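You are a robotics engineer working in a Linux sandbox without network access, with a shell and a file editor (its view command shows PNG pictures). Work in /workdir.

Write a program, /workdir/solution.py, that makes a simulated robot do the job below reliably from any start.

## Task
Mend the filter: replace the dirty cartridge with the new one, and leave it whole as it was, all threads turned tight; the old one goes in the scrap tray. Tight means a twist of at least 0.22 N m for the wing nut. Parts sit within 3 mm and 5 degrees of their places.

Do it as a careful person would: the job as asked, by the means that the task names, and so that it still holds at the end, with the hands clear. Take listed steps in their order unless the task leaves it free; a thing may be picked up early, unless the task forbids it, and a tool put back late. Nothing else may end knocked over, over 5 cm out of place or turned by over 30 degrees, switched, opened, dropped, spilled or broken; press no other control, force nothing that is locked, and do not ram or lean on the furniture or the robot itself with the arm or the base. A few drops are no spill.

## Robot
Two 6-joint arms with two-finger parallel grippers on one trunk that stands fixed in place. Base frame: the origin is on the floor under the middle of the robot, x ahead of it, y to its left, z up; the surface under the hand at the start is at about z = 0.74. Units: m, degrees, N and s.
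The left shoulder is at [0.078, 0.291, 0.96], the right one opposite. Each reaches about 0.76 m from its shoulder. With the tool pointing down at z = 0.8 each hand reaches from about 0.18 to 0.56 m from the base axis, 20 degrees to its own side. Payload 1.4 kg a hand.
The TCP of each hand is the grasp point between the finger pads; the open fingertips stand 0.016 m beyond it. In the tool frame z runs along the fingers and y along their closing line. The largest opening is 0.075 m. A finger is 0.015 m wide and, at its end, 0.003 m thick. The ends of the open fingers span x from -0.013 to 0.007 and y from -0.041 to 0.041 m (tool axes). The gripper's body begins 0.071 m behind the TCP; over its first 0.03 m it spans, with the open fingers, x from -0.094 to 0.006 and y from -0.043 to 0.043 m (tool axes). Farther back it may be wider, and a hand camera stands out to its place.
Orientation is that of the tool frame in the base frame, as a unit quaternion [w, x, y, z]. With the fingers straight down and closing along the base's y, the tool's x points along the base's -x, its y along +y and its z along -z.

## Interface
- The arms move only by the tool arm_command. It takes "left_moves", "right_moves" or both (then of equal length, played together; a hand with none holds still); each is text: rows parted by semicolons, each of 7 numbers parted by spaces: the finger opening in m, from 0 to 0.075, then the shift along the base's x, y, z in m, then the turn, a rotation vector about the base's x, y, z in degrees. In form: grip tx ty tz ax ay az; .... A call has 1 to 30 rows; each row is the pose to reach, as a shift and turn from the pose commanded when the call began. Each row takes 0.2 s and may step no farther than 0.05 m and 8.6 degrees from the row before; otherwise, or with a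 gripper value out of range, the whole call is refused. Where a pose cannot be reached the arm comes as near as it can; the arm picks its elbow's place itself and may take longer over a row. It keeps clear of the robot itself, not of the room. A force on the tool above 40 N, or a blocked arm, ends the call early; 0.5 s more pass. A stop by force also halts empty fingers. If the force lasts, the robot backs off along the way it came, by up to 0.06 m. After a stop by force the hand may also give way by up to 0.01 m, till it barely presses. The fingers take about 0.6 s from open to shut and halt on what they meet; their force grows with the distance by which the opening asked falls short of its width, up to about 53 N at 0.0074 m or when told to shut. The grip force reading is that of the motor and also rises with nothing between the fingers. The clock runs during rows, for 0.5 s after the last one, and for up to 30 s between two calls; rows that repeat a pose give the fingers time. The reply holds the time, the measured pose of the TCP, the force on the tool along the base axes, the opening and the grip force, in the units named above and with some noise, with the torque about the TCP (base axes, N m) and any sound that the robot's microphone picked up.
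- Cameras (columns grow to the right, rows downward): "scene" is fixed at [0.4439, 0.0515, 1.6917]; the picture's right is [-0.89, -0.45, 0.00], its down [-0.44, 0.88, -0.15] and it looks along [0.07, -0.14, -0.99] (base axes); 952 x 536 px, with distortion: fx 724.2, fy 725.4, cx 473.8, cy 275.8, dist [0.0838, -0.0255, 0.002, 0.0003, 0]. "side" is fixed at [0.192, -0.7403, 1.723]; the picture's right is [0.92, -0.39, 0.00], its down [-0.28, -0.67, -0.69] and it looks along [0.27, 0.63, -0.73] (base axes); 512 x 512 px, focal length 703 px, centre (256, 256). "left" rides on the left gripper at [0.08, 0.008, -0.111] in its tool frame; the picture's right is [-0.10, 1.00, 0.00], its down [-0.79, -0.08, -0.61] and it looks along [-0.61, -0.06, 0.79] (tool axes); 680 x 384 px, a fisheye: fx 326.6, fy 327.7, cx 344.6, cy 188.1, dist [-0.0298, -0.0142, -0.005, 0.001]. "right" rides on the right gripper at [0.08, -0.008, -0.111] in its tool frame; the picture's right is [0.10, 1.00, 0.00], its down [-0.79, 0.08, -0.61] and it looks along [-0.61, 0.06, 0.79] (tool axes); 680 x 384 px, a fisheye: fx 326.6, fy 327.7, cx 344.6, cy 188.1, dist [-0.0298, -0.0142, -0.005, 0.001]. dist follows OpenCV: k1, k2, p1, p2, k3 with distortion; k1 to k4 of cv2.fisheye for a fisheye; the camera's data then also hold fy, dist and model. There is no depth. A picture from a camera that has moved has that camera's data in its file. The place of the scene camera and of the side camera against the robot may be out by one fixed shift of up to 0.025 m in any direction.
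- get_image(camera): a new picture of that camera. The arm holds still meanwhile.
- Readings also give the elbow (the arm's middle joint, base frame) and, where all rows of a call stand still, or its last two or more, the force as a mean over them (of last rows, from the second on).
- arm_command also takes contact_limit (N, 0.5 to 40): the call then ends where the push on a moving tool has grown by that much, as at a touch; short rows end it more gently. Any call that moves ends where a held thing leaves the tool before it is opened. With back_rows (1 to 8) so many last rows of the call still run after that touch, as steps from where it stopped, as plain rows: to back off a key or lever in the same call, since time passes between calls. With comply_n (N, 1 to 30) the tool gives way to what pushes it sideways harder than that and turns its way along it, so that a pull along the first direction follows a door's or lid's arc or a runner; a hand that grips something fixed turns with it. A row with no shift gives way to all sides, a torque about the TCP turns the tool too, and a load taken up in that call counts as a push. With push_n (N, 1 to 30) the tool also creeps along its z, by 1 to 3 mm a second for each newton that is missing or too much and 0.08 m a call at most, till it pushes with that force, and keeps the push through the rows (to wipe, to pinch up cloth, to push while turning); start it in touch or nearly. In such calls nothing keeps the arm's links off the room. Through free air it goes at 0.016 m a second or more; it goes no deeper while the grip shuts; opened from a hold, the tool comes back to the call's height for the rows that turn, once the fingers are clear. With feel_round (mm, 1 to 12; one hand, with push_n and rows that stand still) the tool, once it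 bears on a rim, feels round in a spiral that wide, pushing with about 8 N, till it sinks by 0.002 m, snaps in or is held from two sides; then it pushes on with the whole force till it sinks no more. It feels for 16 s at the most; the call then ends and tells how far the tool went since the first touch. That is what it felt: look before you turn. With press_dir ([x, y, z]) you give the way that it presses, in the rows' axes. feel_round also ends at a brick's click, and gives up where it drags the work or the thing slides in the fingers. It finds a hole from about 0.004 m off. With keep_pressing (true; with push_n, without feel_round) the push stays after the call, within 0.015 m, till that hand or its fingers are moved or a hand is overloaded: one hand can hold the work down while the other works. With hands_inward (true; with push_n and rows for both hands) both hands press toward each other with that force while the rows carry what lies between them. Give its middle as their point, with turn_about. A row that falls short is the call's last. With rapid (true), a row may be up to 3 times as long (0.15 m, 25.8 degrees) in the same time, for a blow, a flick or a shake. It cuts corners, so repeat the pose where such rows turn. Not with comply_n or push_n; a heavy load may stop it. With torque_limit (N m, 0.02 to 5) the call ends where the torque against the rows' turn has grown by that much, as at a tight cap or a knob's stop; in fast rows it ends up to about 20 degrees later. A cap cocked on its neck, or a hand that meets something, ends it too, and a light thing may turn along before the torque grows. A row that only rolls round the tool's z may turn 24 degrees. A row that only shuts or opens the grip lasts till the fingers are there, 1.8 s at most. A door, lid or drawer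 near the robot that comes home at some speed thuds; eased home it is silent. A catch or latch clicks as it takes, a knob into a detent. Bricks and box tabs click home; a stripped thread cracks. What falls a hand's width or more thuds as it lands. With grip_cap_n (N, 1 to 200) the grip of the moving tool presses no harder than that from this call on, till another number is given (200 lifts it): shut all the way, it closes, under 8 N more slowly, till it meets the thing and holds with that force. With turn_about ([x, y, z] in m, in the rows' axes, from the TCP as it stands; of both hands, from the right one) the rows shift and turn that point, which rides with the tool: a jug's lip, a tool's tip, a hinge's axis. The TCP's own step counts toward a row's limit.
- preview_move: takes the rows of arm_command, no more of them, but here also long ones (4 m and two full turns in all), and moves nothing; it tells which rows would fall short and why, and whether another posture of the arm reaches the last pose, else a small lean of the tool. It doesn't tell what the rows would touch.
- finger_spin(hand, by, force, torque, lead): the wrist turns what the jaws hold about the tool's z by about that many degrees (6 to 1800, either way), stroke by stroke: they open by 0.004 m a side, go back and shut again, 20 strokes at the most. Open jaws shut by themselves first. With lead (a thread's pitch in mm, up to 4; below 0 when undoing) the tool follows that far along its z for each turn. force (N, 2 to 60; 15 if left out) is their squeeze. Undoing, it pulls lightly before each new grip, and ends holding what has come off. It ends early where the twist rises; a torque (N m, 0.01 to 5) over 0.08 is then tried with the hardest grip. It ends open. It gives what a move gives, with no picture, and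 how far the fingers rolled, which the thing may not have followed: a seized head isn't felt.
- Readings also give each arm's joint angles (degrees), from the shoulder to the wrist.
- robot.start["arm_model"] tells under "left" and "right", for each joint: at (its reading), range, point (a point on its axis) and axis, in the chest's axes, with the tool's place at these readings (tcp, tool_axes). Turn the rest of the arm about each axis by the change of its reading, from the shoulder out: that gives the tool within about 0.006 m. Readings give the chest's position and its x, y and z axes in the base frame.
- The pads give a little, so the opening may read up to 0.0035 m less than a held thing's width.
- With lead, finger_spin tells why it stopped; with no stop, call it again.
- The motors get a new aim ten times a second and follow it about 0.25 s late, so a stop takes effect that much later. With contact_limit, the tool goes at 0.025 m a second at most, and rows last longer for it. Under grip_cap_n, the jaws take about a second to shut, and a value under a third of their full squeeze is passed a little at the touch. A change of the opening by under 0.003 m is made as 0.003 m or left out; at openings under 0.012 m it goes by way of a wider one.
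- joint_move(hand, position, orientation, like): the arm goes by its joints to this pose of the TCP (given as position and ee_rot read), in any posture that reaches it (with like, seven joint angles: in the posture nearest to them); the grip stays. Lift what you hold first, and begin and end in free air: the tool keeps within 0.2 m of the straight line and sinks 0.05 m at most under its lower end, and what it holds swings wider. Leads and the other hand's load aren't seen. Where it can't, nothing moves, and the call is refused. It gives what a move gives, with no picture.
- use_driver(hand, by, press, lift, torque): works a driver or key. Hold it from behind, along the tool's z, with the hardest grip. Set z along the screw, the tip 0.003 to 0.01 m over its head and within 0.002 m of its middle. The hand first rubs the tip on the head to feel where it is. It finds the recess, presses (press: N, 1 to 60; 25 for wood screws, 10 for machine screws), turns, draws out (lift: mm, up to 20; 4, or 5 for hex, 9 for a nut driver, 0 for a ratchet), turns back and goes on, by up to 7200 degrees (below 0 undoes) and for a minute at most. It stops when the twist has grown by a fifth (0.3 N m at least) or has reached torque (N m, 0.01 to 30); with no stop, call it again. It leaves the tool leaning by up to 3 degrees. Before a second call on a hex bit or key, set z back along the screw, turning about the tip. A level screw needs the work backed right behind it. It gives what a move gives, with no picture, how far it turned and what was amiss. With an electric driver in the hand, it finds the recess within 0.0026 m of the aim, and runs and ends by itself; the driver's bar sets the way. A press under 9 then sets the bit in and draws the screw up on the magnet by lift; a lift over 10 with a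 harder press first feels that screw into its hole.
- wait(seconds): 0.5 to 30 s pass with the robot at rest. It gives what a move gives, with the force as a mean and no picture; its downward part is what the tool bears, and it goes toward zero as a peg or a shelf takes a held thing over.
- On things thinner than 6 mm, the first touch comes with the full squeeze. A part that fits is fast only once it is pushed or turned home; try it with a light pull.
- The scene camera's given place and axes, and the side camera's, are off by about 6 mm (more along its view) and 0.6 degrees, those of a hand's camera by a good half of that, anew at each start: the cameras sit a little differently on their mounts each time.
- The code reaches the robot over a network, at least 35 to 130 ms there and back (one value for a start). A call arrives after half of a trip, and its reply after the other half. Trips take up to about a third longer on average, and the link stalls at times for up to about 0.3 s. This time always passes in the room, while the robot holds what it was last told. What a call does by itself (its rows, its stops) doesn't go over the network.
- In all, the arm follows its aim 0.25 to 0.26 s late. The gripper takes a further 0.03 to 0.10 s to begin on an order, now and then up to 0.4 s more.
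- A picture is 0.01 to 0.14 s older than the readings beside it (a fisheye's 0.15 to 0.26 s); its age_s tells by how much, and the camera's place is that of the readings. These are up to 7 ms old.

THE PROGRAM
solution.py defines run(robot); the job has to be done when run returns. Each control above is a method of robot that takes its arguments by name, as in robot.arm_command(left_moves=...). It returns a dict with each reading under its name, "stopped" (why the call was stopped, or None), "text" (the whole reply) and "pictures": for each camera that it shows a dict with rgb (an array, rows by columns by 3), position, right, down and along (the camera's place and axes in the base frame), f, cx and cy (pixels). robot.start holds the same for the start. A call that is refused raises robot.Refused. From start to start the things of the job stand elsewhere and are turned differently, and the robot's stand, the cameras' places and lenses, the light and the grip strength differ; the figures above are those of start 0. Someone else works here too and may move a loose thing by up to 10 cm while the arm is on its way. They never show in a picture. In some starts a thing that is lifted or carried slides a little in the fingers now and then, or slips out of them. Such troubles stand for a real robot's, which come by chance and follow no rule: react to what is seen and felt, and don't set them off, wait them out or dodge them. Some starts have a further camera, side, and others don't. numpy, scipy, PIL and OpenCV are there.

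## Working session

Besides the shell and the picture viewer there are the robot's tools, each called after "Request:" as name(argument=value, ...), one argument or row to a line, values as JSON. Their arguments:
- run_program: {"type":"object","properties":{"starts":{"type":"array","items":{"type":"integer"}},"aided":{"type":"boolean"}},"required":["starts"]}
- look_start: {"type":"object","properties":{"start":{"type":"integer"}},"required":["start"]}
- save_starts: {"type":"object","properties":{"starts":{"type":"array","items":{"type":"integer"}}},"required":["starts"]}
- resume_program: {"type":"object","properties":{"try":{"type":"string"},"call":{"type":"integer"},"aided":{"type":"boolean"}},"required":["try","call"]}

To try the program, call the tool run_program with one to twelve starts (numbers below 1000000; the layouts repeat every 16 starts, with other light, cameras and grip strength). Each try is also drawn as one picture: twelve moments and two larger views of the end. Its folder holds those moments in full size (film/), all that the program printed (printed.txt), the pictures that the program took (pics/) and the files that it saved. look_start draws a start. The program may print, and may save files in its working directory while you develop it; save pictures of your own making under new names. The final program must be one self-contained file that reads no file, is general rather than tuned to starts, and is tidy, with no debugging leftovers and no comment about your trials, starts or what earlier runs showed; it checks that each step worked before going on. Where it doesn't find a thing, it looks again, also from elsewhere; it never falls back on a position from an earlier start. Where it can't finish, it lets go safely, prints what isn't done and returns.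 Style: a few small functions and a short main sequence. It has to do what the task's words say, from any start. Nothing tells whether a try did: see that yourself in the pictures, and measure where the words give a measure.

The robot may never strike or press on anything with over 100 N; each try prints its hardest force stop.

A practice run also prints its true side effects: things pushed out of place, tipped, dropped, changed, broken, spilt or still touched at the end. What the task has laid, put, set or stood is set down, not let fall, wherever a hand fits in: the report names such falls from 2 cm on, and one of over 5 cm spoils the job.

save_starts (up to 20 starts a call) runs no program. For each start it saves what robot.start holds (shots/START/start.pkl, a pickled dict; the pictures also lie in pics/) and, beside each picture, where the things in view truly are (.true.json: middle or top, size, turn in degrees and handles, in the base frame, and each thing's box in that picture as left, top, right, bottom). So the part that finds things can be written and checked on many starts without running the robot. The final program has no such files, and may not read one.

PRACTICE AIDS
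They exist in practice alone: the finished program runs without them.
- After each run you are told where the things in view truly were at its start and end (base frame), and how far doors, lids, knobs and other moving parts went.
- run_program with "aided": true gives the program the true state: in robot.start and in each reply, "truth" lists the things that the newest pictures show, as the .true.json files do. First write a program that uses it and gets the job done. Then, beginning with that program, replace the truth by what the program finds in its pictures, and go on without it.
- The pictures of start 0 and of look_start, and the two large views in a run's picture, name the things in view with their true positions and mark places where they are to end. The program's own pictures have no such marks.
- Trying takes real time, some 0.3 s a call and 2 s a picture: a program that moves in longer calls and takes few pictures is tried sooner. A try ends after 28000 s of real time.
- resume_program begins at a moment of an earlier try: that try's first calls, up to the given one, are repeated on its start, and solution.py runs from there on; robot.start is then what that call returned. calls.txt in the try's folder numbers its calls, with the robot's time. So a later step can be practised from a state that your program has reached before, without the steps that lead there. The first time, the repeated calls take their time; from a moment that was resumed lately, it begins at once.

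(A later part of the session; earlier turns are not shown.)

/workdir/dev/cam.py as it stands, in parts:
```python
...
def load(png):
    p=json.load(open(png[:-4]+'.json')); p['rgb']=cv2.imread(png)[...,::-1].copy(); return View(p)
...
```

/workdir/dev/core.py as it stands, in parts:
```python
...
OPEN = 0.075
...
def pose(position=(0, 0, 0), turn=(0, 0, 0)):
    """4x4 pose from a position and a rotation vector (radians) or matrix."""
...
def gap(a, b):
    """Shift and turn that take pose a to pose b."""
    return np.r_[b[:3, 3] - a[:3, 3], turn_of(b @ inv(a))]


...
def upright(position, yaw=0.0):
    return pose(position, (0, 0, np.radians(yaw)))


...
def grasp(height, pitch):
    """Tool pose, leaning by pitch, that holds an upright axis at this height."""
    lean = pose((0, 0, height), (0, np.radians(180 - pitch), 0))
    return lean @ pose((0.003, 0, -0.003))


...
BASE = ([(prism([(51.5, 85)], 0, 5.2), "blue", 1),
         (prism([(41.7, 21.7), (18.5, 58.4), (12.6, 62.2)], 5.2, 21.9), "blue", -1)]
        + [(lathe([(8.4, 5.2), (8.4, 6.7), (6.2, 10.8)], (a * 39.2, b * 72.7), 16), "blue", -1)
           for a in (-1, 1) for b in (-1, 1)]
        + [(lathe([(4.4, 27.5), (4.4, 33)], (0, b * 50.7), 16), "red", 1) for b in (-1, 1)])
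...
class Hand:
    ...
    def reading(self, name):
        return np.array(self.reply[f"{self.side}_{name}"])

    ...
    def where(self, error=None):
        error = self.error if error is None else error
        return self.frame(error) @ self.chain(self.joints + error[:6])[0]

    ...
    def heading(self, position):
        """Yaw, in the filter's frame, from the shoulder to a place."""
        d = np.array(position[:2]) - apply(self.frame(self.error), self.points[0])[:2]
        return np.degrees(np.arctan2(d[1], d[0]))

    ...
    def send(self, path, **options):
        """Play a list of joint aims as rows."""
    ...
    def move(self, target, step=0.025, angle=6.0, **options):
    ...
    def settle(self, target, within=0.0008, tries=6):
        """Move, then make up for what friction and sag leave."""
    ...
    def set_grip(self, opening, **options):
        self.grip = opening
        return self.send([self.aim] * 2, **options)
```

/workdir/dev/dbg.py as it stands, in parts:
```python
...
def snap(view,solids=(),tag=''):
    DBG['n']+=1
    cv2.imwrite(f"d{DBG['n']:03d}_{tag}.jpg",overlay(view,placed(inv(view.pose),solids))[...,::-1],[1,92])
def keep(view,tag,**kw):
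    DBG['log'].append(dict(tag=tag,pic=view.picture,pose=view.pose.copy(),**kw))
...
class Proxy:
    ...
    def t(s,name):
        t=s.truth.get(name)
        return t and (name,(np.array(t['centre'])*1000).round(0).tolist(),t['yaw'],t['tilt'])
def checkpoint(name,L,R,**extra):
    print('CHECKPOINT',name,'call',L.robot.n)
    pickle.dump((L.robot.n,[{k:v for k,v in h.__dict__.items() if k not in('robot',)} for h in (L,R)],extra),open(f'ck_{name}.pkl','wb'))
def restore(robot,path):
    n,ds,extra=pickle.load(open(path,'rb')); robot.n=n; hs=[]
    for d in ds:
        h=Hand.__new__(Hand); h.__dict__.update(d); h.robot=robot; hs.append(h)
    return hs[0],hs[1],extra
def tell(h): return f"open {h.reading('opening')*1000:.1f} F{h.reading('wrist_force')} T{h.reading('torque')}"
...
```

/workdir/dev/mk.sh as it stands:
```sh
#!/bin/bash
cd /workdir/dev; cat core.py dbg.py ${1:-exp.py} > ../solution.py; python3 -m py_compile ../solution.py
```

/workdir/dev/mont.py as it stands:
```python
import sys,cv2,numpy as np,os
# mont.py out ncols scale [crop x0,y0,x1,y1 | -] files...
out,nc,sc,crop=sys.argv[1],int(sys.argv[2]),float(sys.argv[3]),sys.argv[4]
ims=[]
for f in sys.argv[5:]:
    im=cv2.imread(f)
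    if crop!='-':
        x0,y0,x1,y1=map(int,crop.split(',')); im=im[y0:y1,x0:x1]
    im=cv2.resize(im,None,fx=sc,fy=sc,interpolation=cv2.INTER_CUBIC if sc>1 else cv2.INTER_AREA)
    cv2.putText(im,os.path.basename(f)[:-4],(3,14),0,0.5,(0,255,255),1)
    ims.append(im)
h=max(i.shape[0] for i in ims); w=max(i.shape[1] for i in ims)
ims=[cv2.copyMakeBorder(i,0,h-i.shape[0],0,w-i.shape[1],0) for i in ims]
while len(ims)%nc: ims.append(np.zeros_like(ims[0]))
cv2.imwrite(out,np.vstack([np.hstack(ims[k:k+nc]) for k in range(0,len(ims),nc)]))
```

View /tmp/m.jpg

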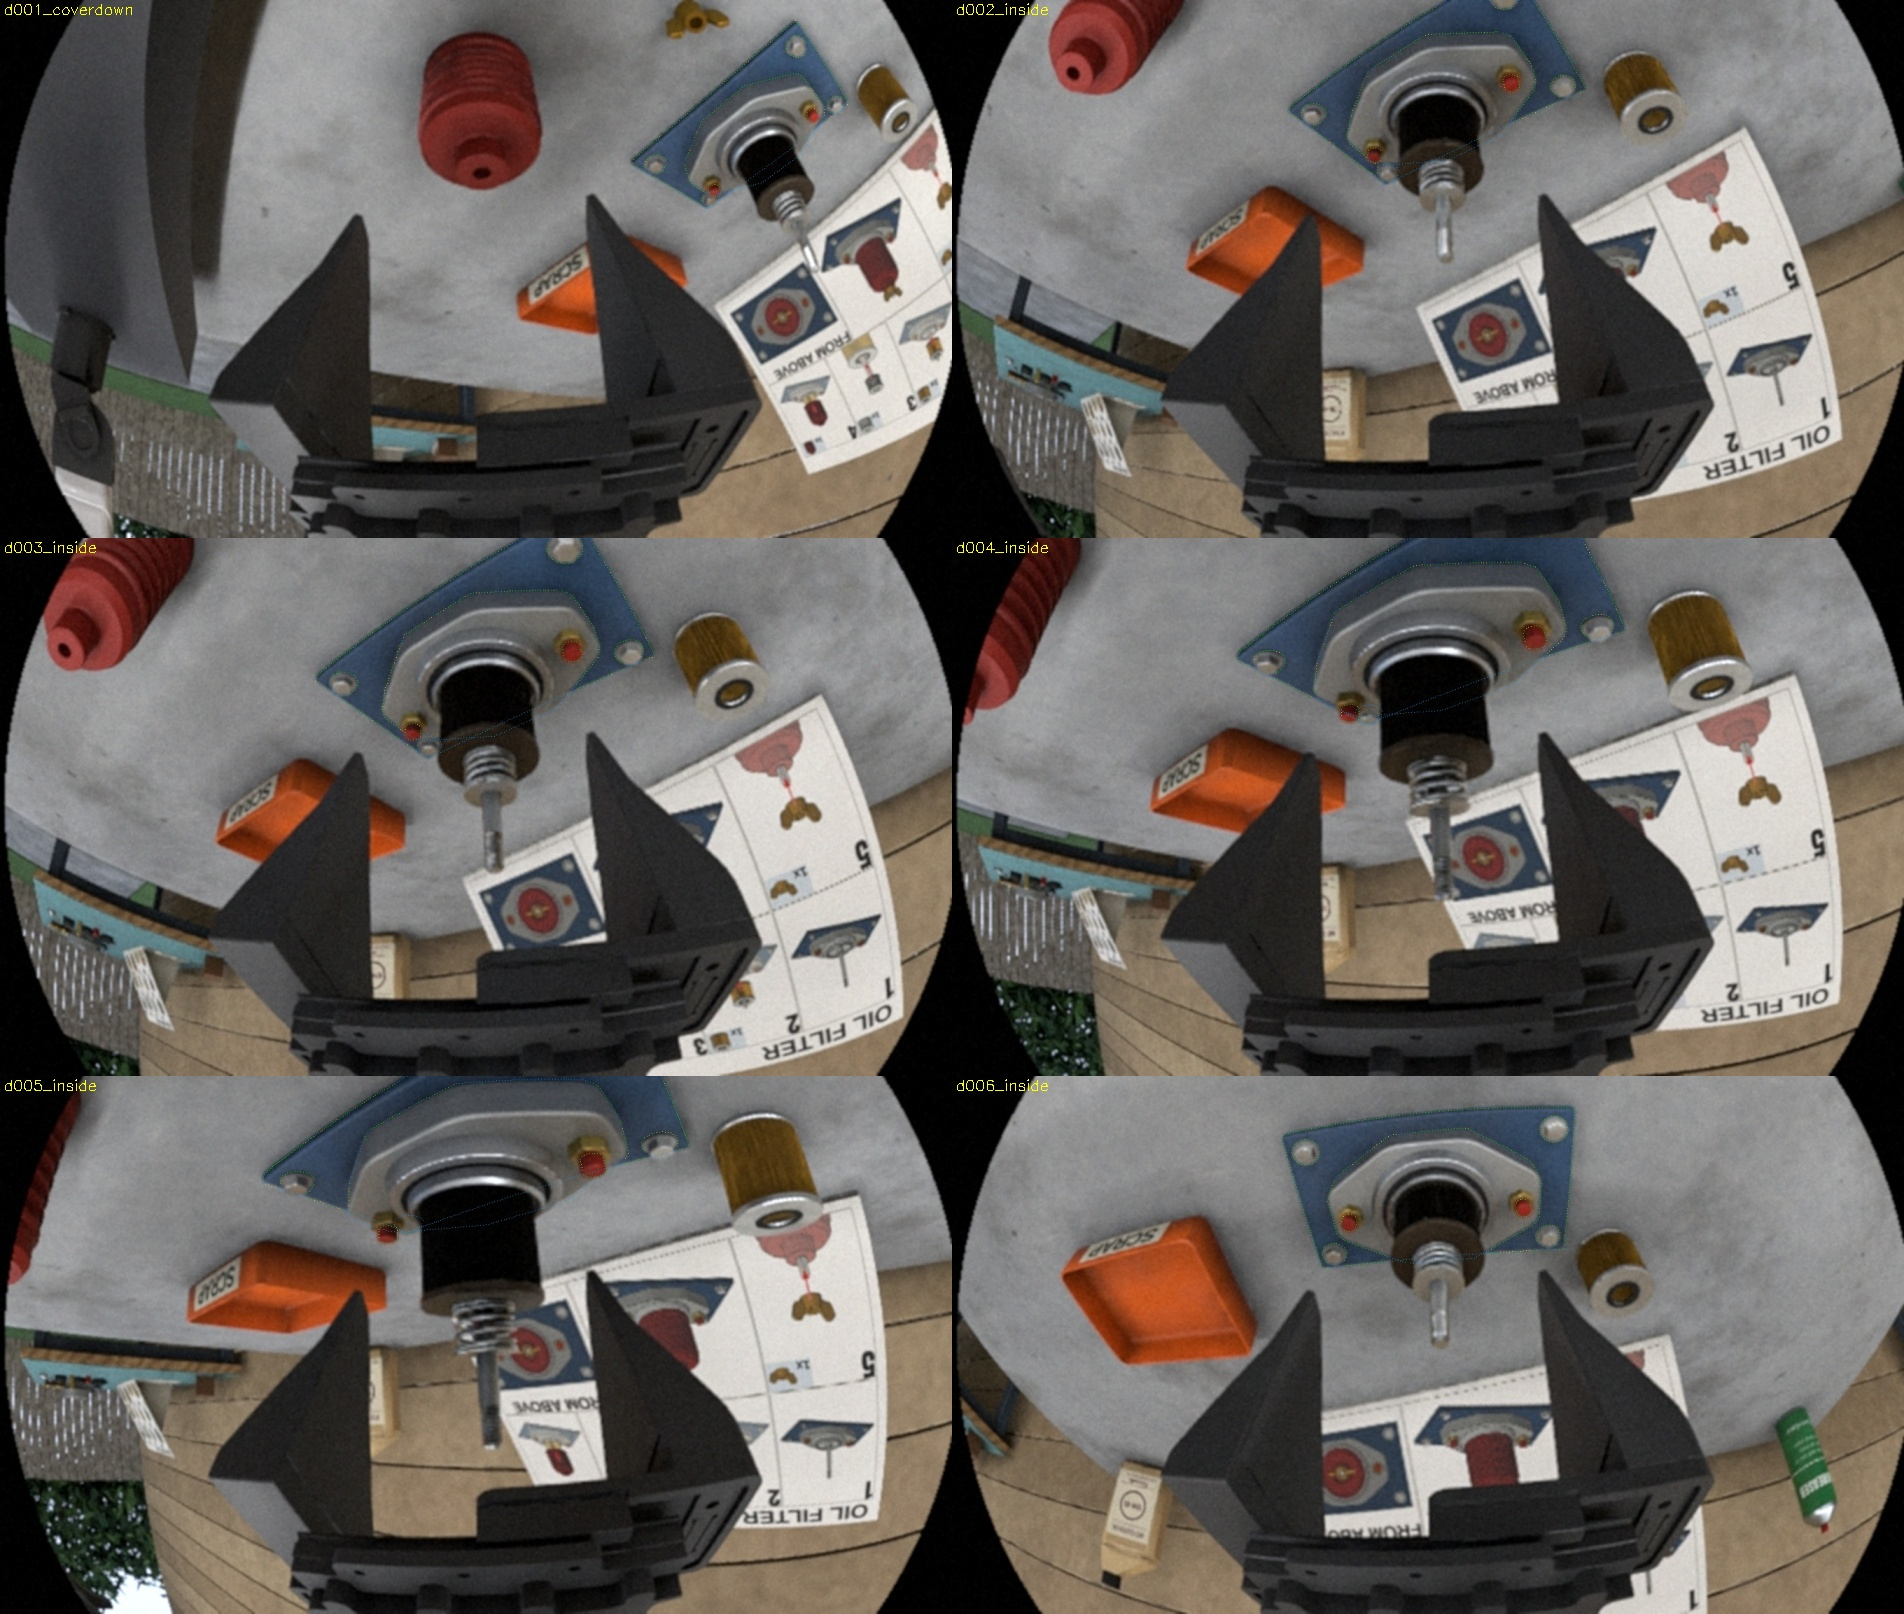

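View /tmp/m2.png

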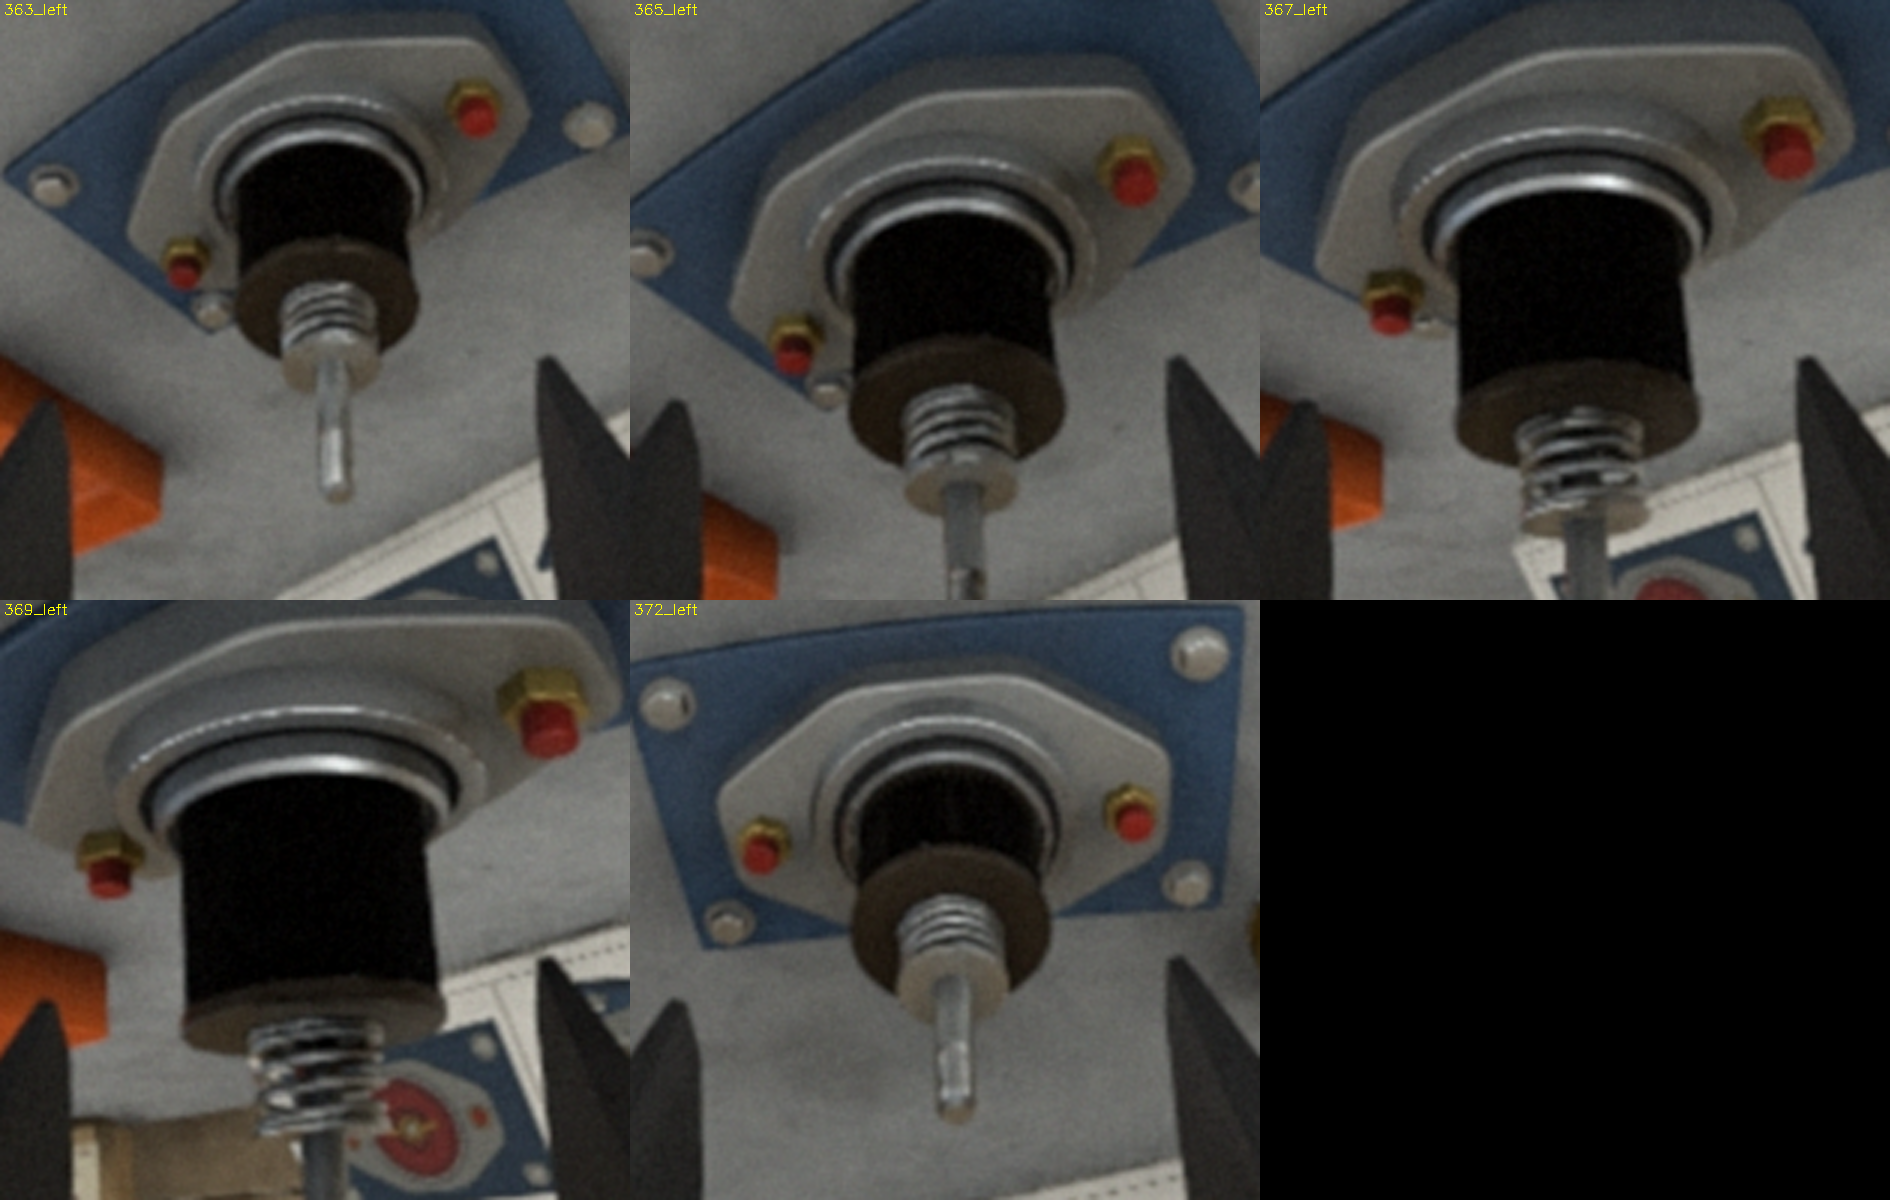

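```bash
cd /workdir/dev
cat > exp.py <<'E'
def stand(p,yaw,back,h,pitch): return upright(p,yaw)@pose((-back,0,0))@grasp(h,pitch)
def main(robot):
    L,R,ex=restore(robot,'/workdir/runs/009_start0/ck_open.pkl')
    O=(0,0,0); y0=L.heading(O)
    def look(H,tag,empty=True,first=False):
        v=H.look(BASE,empty=empty,first=first); keep(v,tag,tool=H.where(),truth=dict(robot.truth),opening=H.reading('opening')); snap(v,BASE,tag); print(tag,'support',v.support); return v
    L.set_grip(0.045); L.move(stand(O,y0,0.0,0.15,22)); L.settle(stand(O,y0,0,0.11,22)); look(L,'pre'); L.settle(stand(O,y0,0,0.094,22))
    L.set_grip(0,grip_cap_n=25); print('spring',tell(L)); look(L,'springgrip',False)
    for h in (0.105,0.12,0.135,0.155):
        L.settle(stand(O,y0,0,h,22),within=0.0015,tries=1); print(h,gap(L.where(),stand(O,y0,0,h,22))[:3]*1000,tell(L))
    look(L,'springup',False); print(robot.t('filter spring'))
    A=(-0.10,-0.045,0); ya=L.heading(A)
    L.move(stand(A,ya,0,0.155,22)); L.settle(stand(A,ya,0,0.035,22)); look(L,'springlow',False)
    for h in (0.026,0.022,0.019,0.016,0.014):
        L.move(stand(A,ya,0,h,22)); print(h,gap(L.where(),stand(A,ya,0,h,22))[:3]*1000,tell(L))
    L.send([L.joints]*2); L.set_grip(0.045); look(L,'springdown'); L.move(stand(A,ya,0.0,0.05,22)); look(L,'springdown')
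    L.move(stand(A,ya,0.0,0.10,22)); look(L,'springdown'); L.move(stand(A,ya,0.0,0.16,10)); look(L,'springdown'); print(robot.t('filter spring'))
    L.set_grip(OPEN)
    L.move(stand((-0.12,0.25,0),0,0,0.22,15)); look(L,'survey')
    r=robot.get_image(camera='scene')
    y1=R.heading(O); print('heading',y1)
    R.site=L.site
    for k,(dy,back,h,p) in enumerate([(0,.10,.22,25),(0,.08,.18,35),(-30,.05,.18,35),(30,.05,.18,35),(0,.04,.15,40)]):
        print(R.move(stand(O,y1+dy,back,h,p))); look(R,'rcal',first=k==0); print(np.degrees(R.error[:6]),R.error[6:9]*1000,np.degrees(R.joints))
    checkpoint('spring',L,R)
    R.settle(stand(O,y1,0,0.10,40)); look(R,'rpre'); R.settle(stand(O,y1,0,0.060,40))
    R.set_grip(0,grip_cap_n=30); print('dirty',tell(R)); look(R,'dirtygrip',False)
    for h in (0.08,0.10,0.12,0.145,0.175):
        R.settle(stand(O,y1,0,h,40),within=0.0015,tries=1); print(h,gap(R.where(),stand(O,y1,0,h,40))[:3]*1000,tell(R))
    look(R,'dirtyup',False); print(robot.t('dirty cartridge'))
    T=(0.05,-0.23,0); yt=R.heading(T)
    R.move(stand(T,yt,0,0.175,40)); look(R,'overtray',False); R.settle(stand(T,yt,0,0.05,40))
    for h in (0.04,0.036,0.033,0.03):
        R.move(stand(T,yt,0,h,40)); print(h,gap(R.where(),stand(T,yt,0,h,40))[:3]*1000,tell(R))
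    R.send([R.joints]*2); R.set_grip(0.065); R.move(stand(T,yt,0,0.12,40)); R.move(stand(T,yt,0.04,0.16,25)); look(R,'intray'); print(robot.t('dirty cartridge'))
    R.move(stand((-0.18,-0.42,0),-10,0,0.27,10),step=0.04)
    L.move(stand(O,y0,0.07,0.16,22)); look(L,'bare'); L.move(stand(O,y0,0.04,0.10,35)); look(L,'bare')
    checkpoint('bare',L,R)
E
./mk.sh
```

```text
(no output)
```

Request:
resume_program(
  try="runs/009_start0",
  call=326,
  aided=true,
)

```text
start 0: the program ran to its end; ended at 613 s after 94 calls; force stops 0; side effects: none; picture: runs/010_start0/film.png
truly, at the start (base frame, m): new cartridge middle [0.562, 0.168, 0.762], turned -121.0 degrees; finned filter cover middle [0.5, 0.05, 0.81], turned -90.0 degrees; wing nut middle [0.5, 0.05, 0.861], turned -90.0 degrees; scrap top [0.55, -0.18, 0.744], turned -90.0 degrees; front sprocket middle [0.28, 0.17, 0.748], turned -78.0 degrees; smallest silver gear middle [0.34, 0.29, 0.749], turned -94.0 degrees; scrap tray middle [0.55, -0.18, 0.756], turned -90.0 degrees
truly, at the end (base frame, m): new cartridge middle [0.562, 0.168, 0.762], turned -121.0 degrees; filter spring middle [0.402, 0.004, 0.749], turned -100.0 degrees; finned filter cover middle [0.31, -0.026, 0.78], turned -115.0 degrees; wing nut middle [0.389, 0.081, 0.75], turned 57.0 degrees; dirty cartridge middle [0.543, -0.18, 0.766], turned -114.0 degrees; scrap top [0.55, -0.18, 0.744], turned -90.0 degrees; front sprocket middle [0.28, 0.17, 0.748], turned -78.0 degrees; scrap tray middle [0.55, -0.18, 0.756], turned -90.0 degrees; leaflet middle [0.798, 0.068, 0.873], turned -76.0 degrees
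195.3431565301012
('filter spring', [500.0, 50.0, 885.0], -88.0, 0)
springlow support 276.9090199705181
0.026 [-0.85 -0.35 -3.27] open 22.9 F[-1.5  1.8  1.4] T[0.02 0.01 0.03]
0.022 [-2.18  0.83 -2.61] open 22.9 F[-1.2  0.5  0.5] T[0.   0.02 0.07]
0.019 [-1.21  0.79 -3.79] open 22.9 F[ 0.7 -1.6  0.5] T[ 0.05  0.   -0.01]
0.016 [-0.5   0.44 -1.82] open 22.9 F[-0.7  0.1  0.6] T[ 0.08  0.01 -0.02]
0.014 [-1.2   0.46 -3.64] open 22.9 F[-0.3 -0.1  1.2] T[0.06 0.02 0.02]
springdown support 348.1240656360344
springdown support 381.6943266587477
springdown support 455.60795562561464
springdown support 453.89271573194003
('filter spring', [402.0, 4.0, 749.0], -100.0, 0)
survey support 313.4133729647092
heading 38.67546876979001
None
rcal support 268.8986844638715
[-0.08  0.1   0.08  1.69 -0.01  0.29] [ 7.99 -1.04 -5.43] [38.77 30.04 71.17 53.63 90.31  0.45]
None
rcal support 324.0606769882537
[-0.01  0.06  0.15  1.81  0.11  1.02] [ 8.99  0.47 -1.16] [38.88 26.16 88.65 28.83 89.87 -0.43]
None
rcal support 270.994048915336
[-0.05  0.03  0.26  1.9   0.11  1.45] [10.69  2.48 -0.35] [ 46.11  37.63  70.31  40.65 110.1   30.79]
None
rcal support 221.71479199923849
[-0.02 -0.01  0.33  2.    0.23  1.5 ] [10.67  3.72 -0.46] [ 32.61  36.56  72.21  39.24  70.76 -31.84]
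None
rcal support 272.0626453298318
[-0.1  -0.11  0.31  2.24  0.04  1.48] [12.63  2.67 -1.21] [38.99 31.76 91.08 15.26 89.89 -1.16]
CHECKPOINT spring call 378
rpre support 321.42344407400844
dirty open 45.9 F[-4.8 -4.1  0. ] T[ 0.05 -0.08  0.06]
dirtygrip support 261.90593020312707
0.08 [0.34 1.42 3.69] open 45.9 F[ 1.3  0.8 -1.7] T[ 0.03 -0.04  0.03]
0.1 [0.48 0.51 1.72] open 45.9 F[ 8.7  5.8 -1. ] T[-0.08  0.1   0.  ]
0.12 [-0.64  0.68  2.64] open 45.9 F[ 0.7 -0.2 -1.3] T[ 0.03 -0.05  0.04]
0.145 [0.47 0.6  1.25] open 45.9 F[ 1.4  0.9 -0.9] T[ 0.01 -0.02  0.02]
0.175 [0.43 1.2  1.48] open 45.9 F[-3.7 -3.5 -2.8] T[-0.02 -0.04 -0.03]
dirtyup support 68.76106840167292
('dirty cartridge', [498.0, 48.0, 907.0], -90.0, 1)
overtray support 167.77972567216102
0.04 [ 1.51  0.06 -1.76] open 45.9 F[-0.2 -0.1  0.4] T[-0.02 -0.01  0.02]
0.036 [ 1.73  0.75 -0.18] open 45.9 F[-0.1 -0.2  0.1] T[ 0.    0.   -0.01]
0.033 [ 1.98 -0.12 -0.08] open 45.9 F[-0.5  0.1 -0.4] T[0.   0.02 0.03]
0.03 [ 1.46 -0.52 -2.17] open 45.9 F[0.6 0.1 1.3] T[ 0.    0.02 -0.02]
intray support 344.4224724271217
('dirty cartridge', [543.0, -180.0, 766.0], -114.0, 0)
bare support 420.2529484294861
bare support 381.6977262079492
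CHECKPOINT bare call 420
```

```bash
cd /workdir/runs/010_start0; head -20 printed.txt; ls; python3 ../../dev/mont.py /tmp/m.jpg 3 0.48 - d00*.jpg; python3 ../../dev/mont.py /tmp/m2.jpg 3 0.48 - d01*.jpg d02*.jpg
```

```text
pre support 398.4475642957621
spring open 22.9 F[ 4.3 -3.4  0.2] T[0.05 0.02 0.11]
springgrip support 292.6916945887278
0.105 [-0.79  0.58  0.46] open 22.9 F[ 2.8 -0.2 -0.8] T[-0.03  0.    0.02]
0.12 [-0.15  0.17  2.48] open 22.9 F[ 0.5 -1.8 -0.6] T[-0.02 -0.03  0.04]
0.135 [-0.04 -0.09  2.04] open 22.9 F[ 0.   0.2 -1.6] T[-0.02 -0.04  0.03]
0.155 [-0.7  0.5  0.9] open 22.9 F[-0.7  0.8 -1.5] T[-0.01 -0.03  0.02]
springup support 195.3431565301012
('filter spring', [500.0, 50.0, 885.0], -88.0, 0)
springlow support 276.9090199705181
0.026 [-0.85 -0.35 -3.27] open 22.9 F[-1.5  1.8  1.4] T[0.02 0.01 0.03]
0.022 [-2.18  0.83 -2.61] open 22.9 F[-1.2  0.5  0.5] T[0.   0.02 0.07]
0.019 [-1.21  0.79 -3.79] open 22.9 F[ 0.7 -1.6  0.5] T[ 0.05  0.   -0.01]
0.016 [-0.5   0.44 -1.82] open 22.9 F[-0.7  0.1  0.6] T[ 0.08  0.01 -0.02]
0.014 [-1.2   0.46 -3.64] open 22.9 F[-0.3 -0.1  1.2] T[0.06 0.02 0.02]
springdown support 348.1240656360344
springdown support 381.6943266587477
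springdown support 455.60795562561464
springdown support 453.89271573194003
('filter spring', [402.0, 4.0, 749.0], -100.0, 0)
calls.txt
ck_bare.pkl
ck_spring.pkl
d001_pre.jpg
d002_springgrip.jpg
d003_springup.jpg
d004_springlow.jpg
d005_springdown.jpg
d006_springdown.jpg
d007_springdown.jpg
d008_springdown.jpg
d009_survey.jpg
d010_rcal.jpg
d011_rcal.jpg
d012_rcal.jpg
d013_rcal.jpg
d014_rcal.jpg
d015_rpre.jpg
d016_dirtygrip.jpg
d017_dirtyup.jpg
d018_overtray.jpg
d019_intray.jpg
d020_bare.jpg
d021_bare.jpg
film
film.png
log.pkl
pics
printed.txt
solution.py
```

View /tmp/m.jpg

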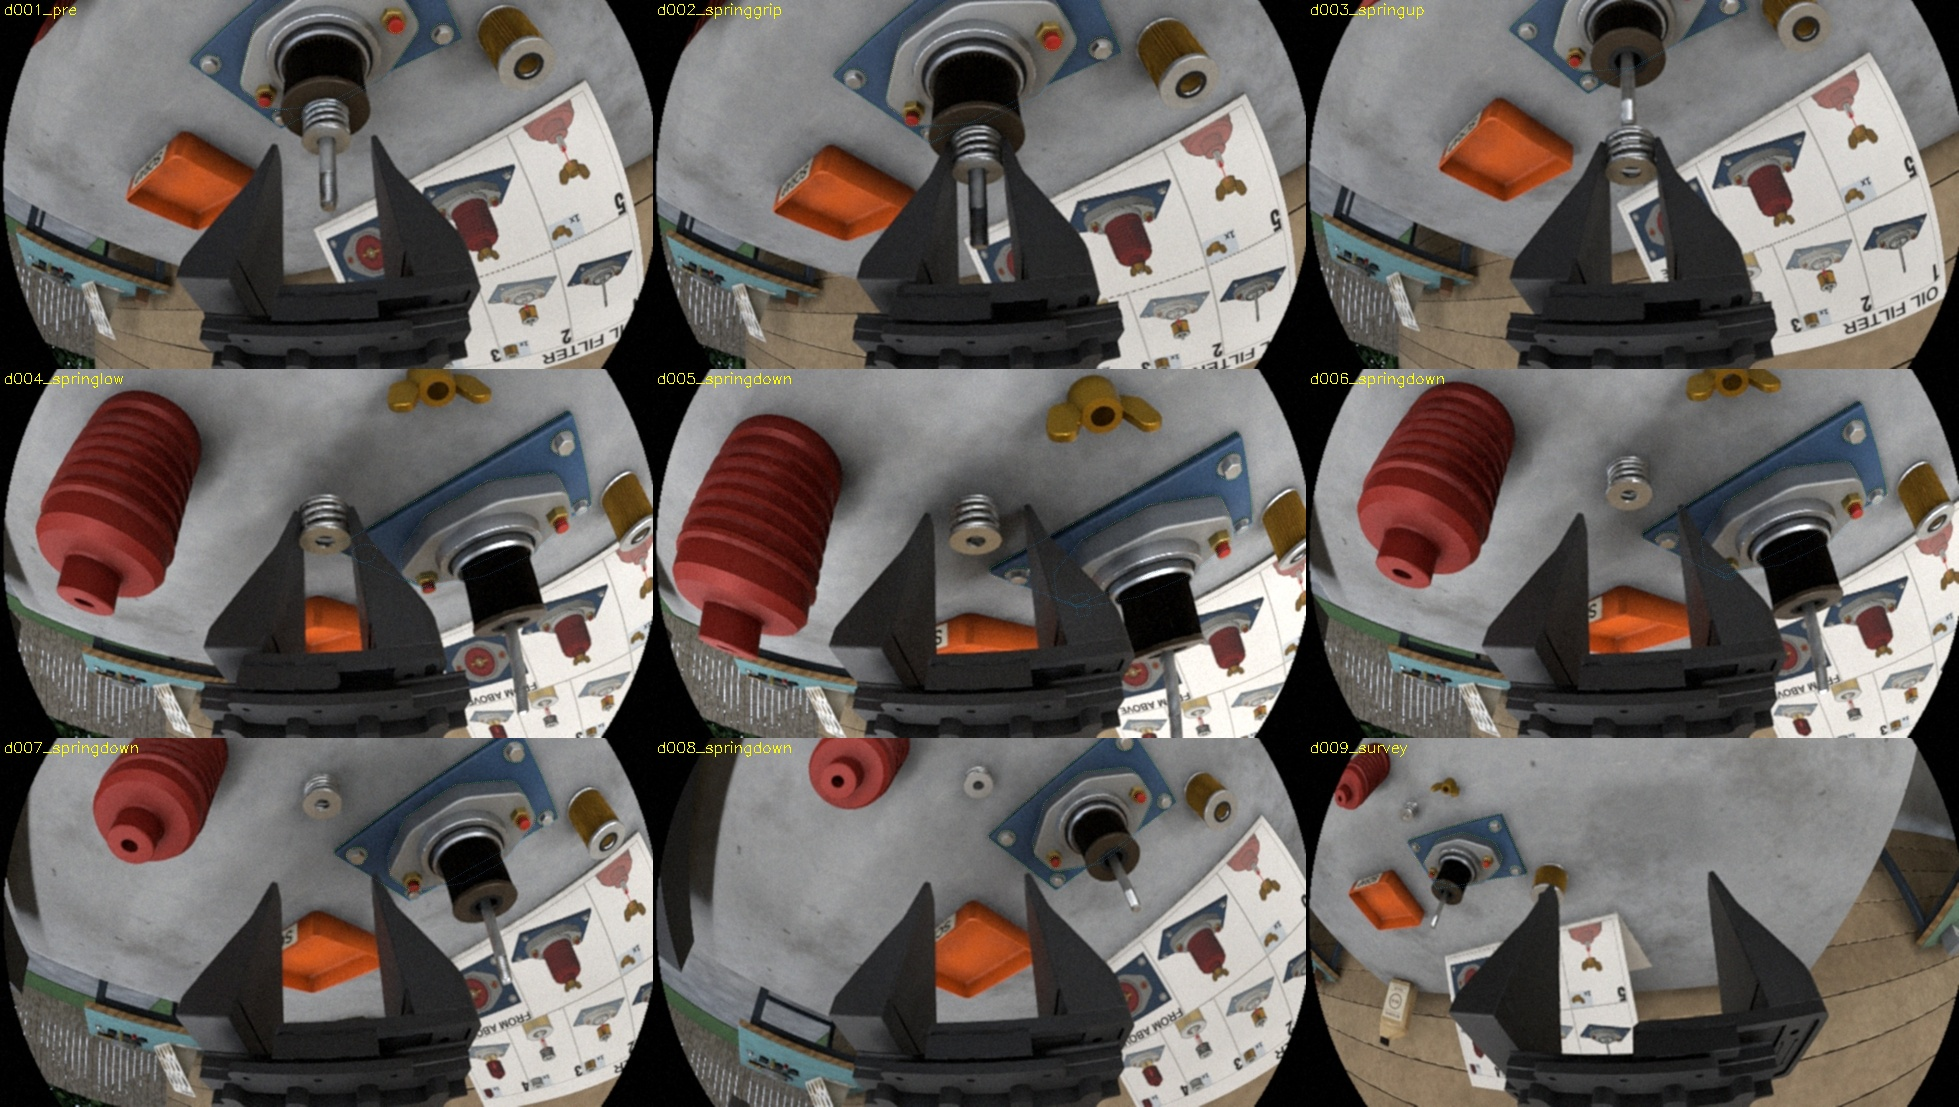

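View /tmp/m2.jpg

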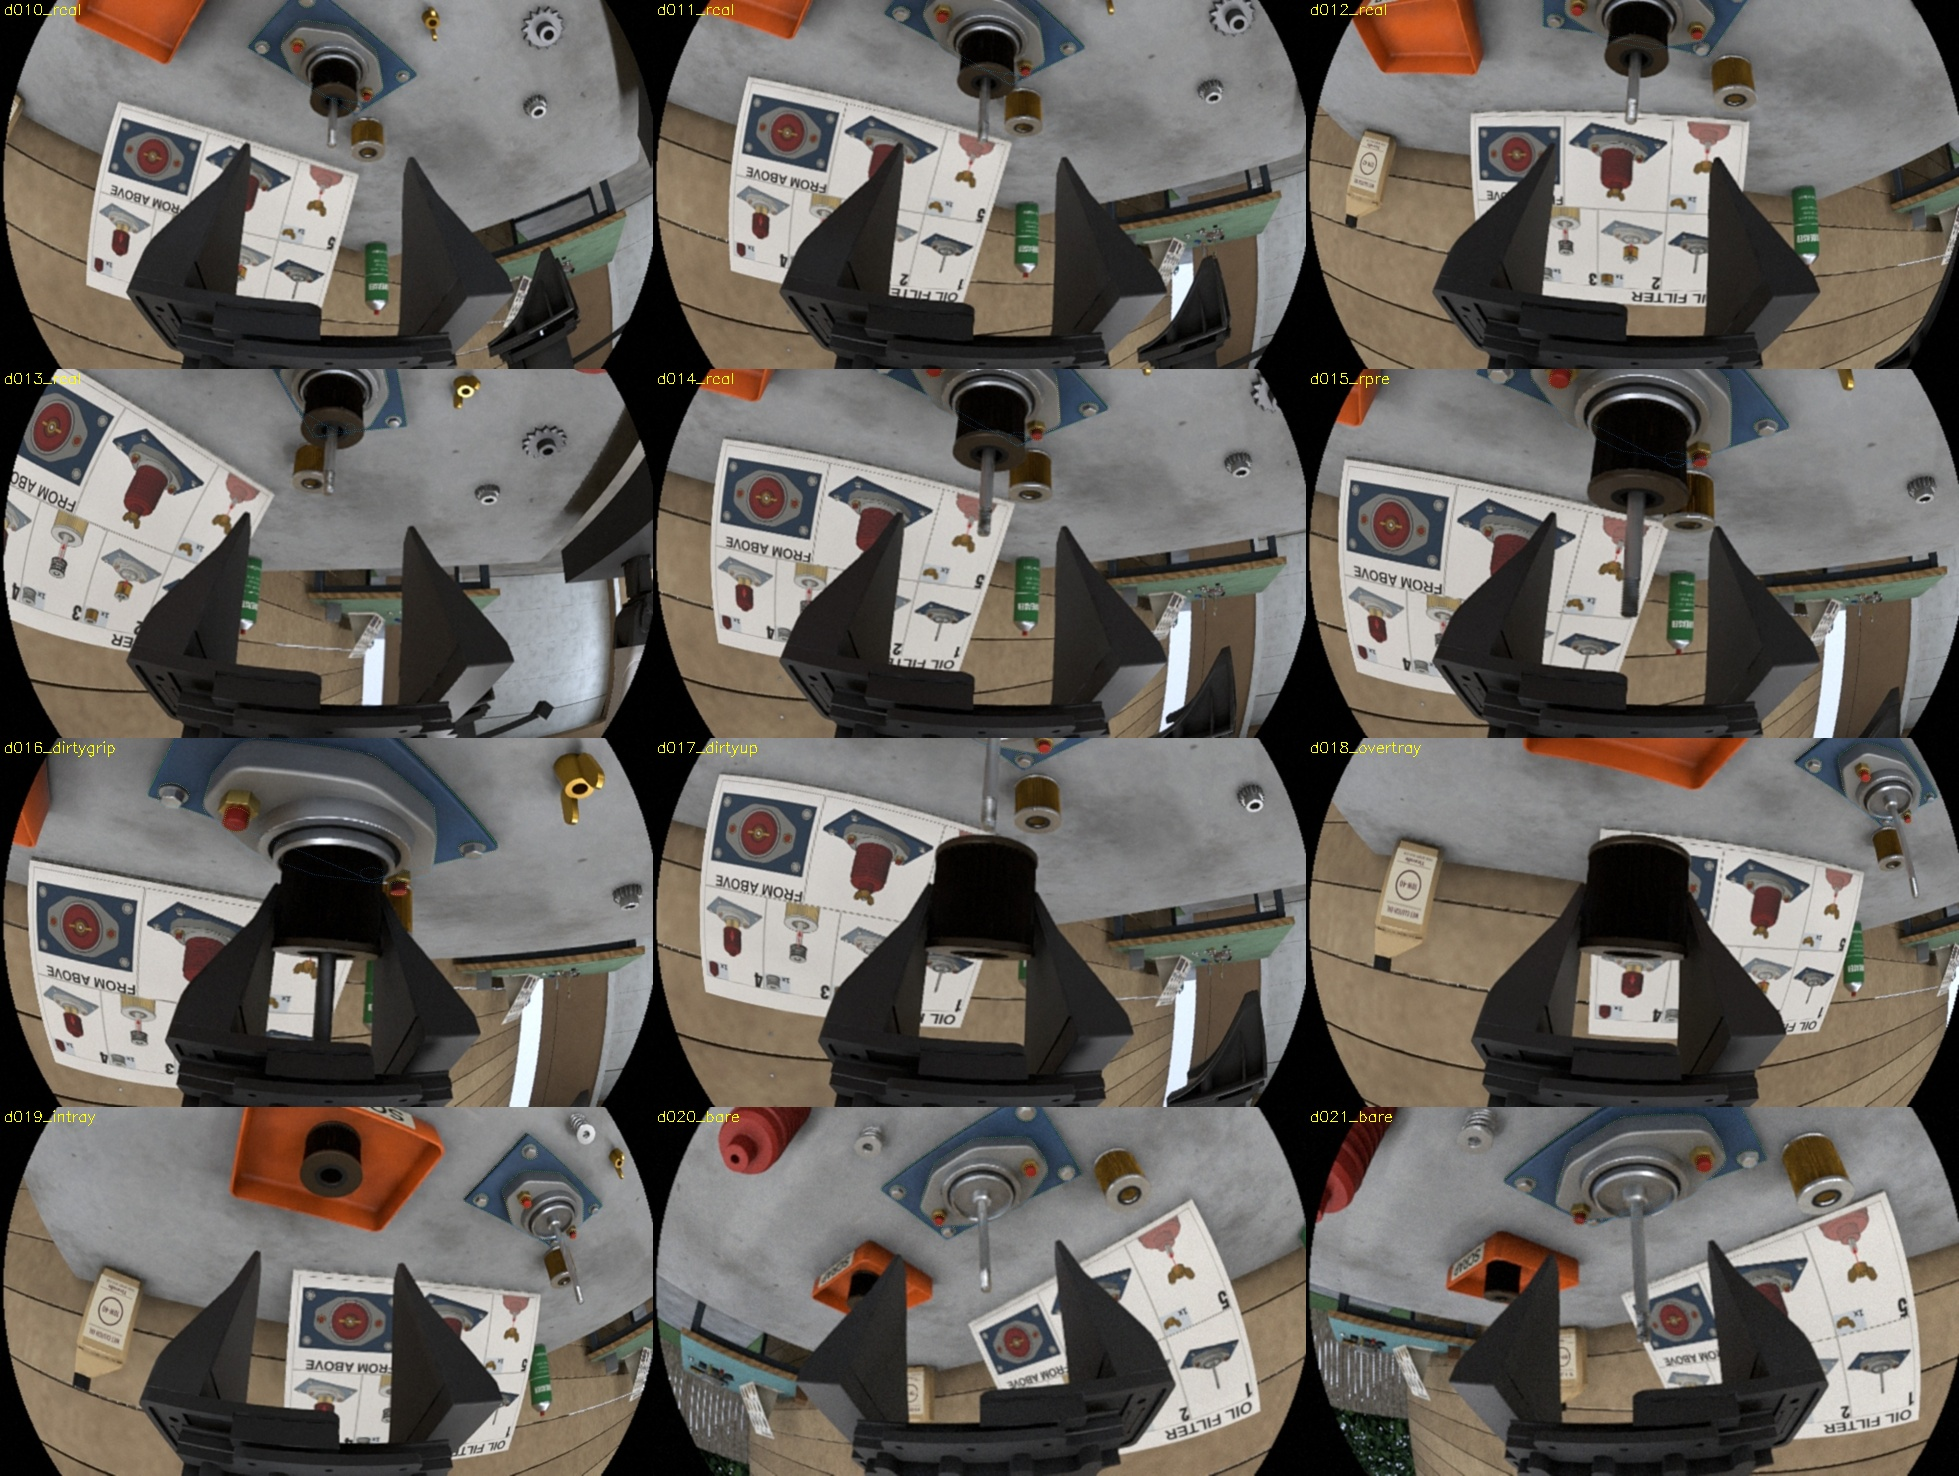

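```bash
cd /workdir/runs/010_start0; python3 - <<'E'
import pickle
for e in pickle.load(open('log.pkl','rb')):
    t=e['truth'].get('finned filter cover'); print(e['tag'],t and (t['centre'],t['yaw']))
E
python3 - <<'E'
import pickle,glob,json,numpy as np
for k in range(16):
    d={}
    for f in glob.glob(f'/workdir/shots/{k}/pics/*.true.json'):
        j=json.load(open(f))
        for t in (j if isinstance(j,list) else j.get('things',j)):
            if isinstance(t,dict) and 'centre' in t: d[t['name']]=t['centre']
    print(k,{n[:14]:c[:2] for n,c in sorted(d.items())})
E
```

```text
pre ([0.31, -0.026, 0.78], -115.0)
springgrip ([0.31, -0.026, 0.78], -115.0)
springup ([0.31, -0.026, 0.78], -115.0)
springlow ([0.31, -0.026, 0.78], -115.0)
springdown ([0.31, -0.026, 0.78], -115.0)
springdown ([0.31, -0.026, 0.78], -115.0)
springdown ([0.31, -0.026, 0.78], -115.0)
springdown ([0.31, -0.026, 0.78], -115.0)
survey ([0.31, -0.026, 0.78], -115.0)
rcal ([0.31, -0.026, 0.78], -115.0)
rcal ([0.31, -0.026, 0.78], -115.0)
rcal ([0.31, -0.026, 0.78], -115.0)
rcal ([0.31, -0.026, 0.78], -115.0)
rcal ([0.31, -0.026, 0.78], -115.0)
rpre ([0.31, -0.026, 0.78], -115.0)
dirtygrip ([0.31, -0.026, 0.78], -115.0)
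dirtyup ([0.31, -0.026, 0.78], -115.0)
overtray ([0.31, -0.026, 0.78], -115.0)
intray ([0.31, -0.026, 0.78], -115.0)
bare ([0.31, -0.026, 0.78], -115.0)
bare ([0.31, -0.026, 0.78], -115.0)
0 {'finned filter ': [0.5, 0.05], 'front sprocket': [0.28, 0.17], 'new cartridge': [0.562, 0.168], 'scrap tray': [0.55, -0.18], 'smallest silve': [0.34, 0.29], 'wing nut': [0.5, 0.05]}
1 {'finned filter ': [0.5, 0.05], 'front sprocket': [0.28, 0.17], 'new cartridge': [0.54, 0.221], 'scrap tray': [0.55, -0.18], 'smallest silve': [0.34, 0.29], 'wing nut': [0.5, 0.05]}
2 {'finned filter ': [0.5, 0.05], 'front sprocket': [0.28, 0.17], 'new cartridge': [0.437, 0.225], 'scrap tray': [0.55, -0.18], 'smallest silve': [0.34, 0.29], 'wing nut': [0.5, 0.05]}
3 {'finned filter ': [0.5, 0.1], 'front sprocket': [0.28, 0.22], 'new cartridge': [0.408, 0.222], 'scrap tray': [0.55, -0.13], 'smallest silve': [0.34, 0.34], 'wing nut': [0.5, 0.1]}
4 {'finned filter ': [0.5, 0.05], 'front sprocket': [0.28, 0.17], 'new cartridge': [0.549, 0.234], 'scrap tray': [0.55, -0.18], 'smallest silve': [0.34, 0.29], 'wing nut': [0.5, 0.05]}
5 {'finned filter ': [0.5, 0.05], 'front sprocket': [0.28, 0.17], 'new cartridge': [0.454, 0.205], 'scrap tray': [0.55, -0.18], 'smallest silve': [0.34, 0.29], 'wing nut': [0.5, 0.05]}
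6 {'finned filter ': [0.5, 0.05], 'front sprocket': [0.28, 0.17], 'new cartridge': [0.488, 0.235], 'scrap tray': [0.55, -0.18], 'smallest silve': [0.34, 0.29], 'wing nut': [0.5, 0.05]}
7 {'finned filter ': [0.5, 0.05], 'front sprocket': [0.28, 0.17], 'new cartridge': [0.532, 0.247], 'scrap tray': [0.55, -0.18], 'smallest silve': [0.34, 0.29], 'wing nut': [0.5, 0.05]}
8 {'finned filter ': [0.5, 0.05], 'front sprocket': [0.28, 0.17], 'new cartridge': [0.53, 0.274], 'scrap tray': [0.55, -0.18], 'smallest silve': [0.34, 0.29], 'wing nut': [0.5, 0.05]}
9 {'finned filter ': [0.5, 0.05], 'front sprocket': [0.28, 0.17], 'new cartridge': [0.554, 0.199], 'scrap tray': [0.55, -0.18], 'smallest silve': [0.34, 0.29], 'wing nut': [0.5, 0.05]}
10 {'finned filter ': [0.5, 0.05], 'front sprocket': [0.28, 0.17], 'new cartridge': [0.521, 0.294], 'scrap tray': [0.55, -0.18], 'smallest silve': [0.34, 0.29], 'wing nut': [0.5, 0.05]}
11 {'finned filter ': [0.5, 0.05], 'front sprocket': [0.28, 0.17], 'new cartridge': [0.564, 0.205], 'scrap tray': [0.55, -0.18], 'smallest silve': [0.34, 0.29], 'wing nut': [0.5, 0.05]}
12 {'finned filter ': [0.5, 0.05], 'front sprocket': [0.28, 0.17], 'new cartridge': [0.507, 0.231], 'scrap tray': [0.55, -0.18], 'smallest silve': [0.34, 0.29], 'wing nut': [0.5, 0.05]}
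13 {'finned filter ': [0.5, 0.05], 'front sprocket': [0.28, 0.17], 'new cartridge': [0.492, 0.25], 'scrap tray': [0.55, -0.18], 'smallest silve': [0.34, 0.29], 'wing nut': [0.5, 0.05]}
14 {'finned filter ': [0.5, 0.05], 'front sprocket': [0.28, 0.17], 'new cartridge': [0.525, 0.199], 'scrap tray': [0.55, -0.18], 'smallest silve': [0.34, 0.29], 'wing nut': [0.5, 0.05]}
15 {'finned filter ': [0.5, 0.05], 'front sprocket': [0.28, 0.17], 'new cartridge': [0.448, 0.283], 'scrap tray': [0.55, -0.18], 'smallest silve': [0.34, 0.29], 'wing nut': [0.5, 0.05]}
```

```bash
cd /workdir/runs/010_start0; ls film pics | head -60; python3 ../../dev/mont.py /tmp/m.jpg 1 1.6 - pics/*scene.png
```

```text
film:
00_432s.png
01_456s.png
02_456s.png
03_481s.png
04_508s.png
05_535s.png
06_535s.png
07_552s.png
08_581s.png
09_613s.png
10_613s.png
11_613s.png

pics:
373_left.json
373_left.png
379_left.json
379_left.png
383_left.json
383_left.png
392_left.json
392_left.png
397_left.json
397_left.png
406_left.json
406_left.png
408_left.json
408_left.png
410_left.json
410_left.png
412_left.json
412_left.png
415_left.json
415_left.png
416_scene.json
416_scene.png
418_right.json
418_right.png
420_right.json
420_right.png
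422_right.json
422_right.png
424_right.json
424_right.png
426_right.json
426_right.png
428_right.json
428_right.png
437_right.json
437_right.png
449_right.json
449_right.png
451_right.json
451_right.png
464_right.json
464_right.png
467_left.json
467_left.png
470_left.json
```

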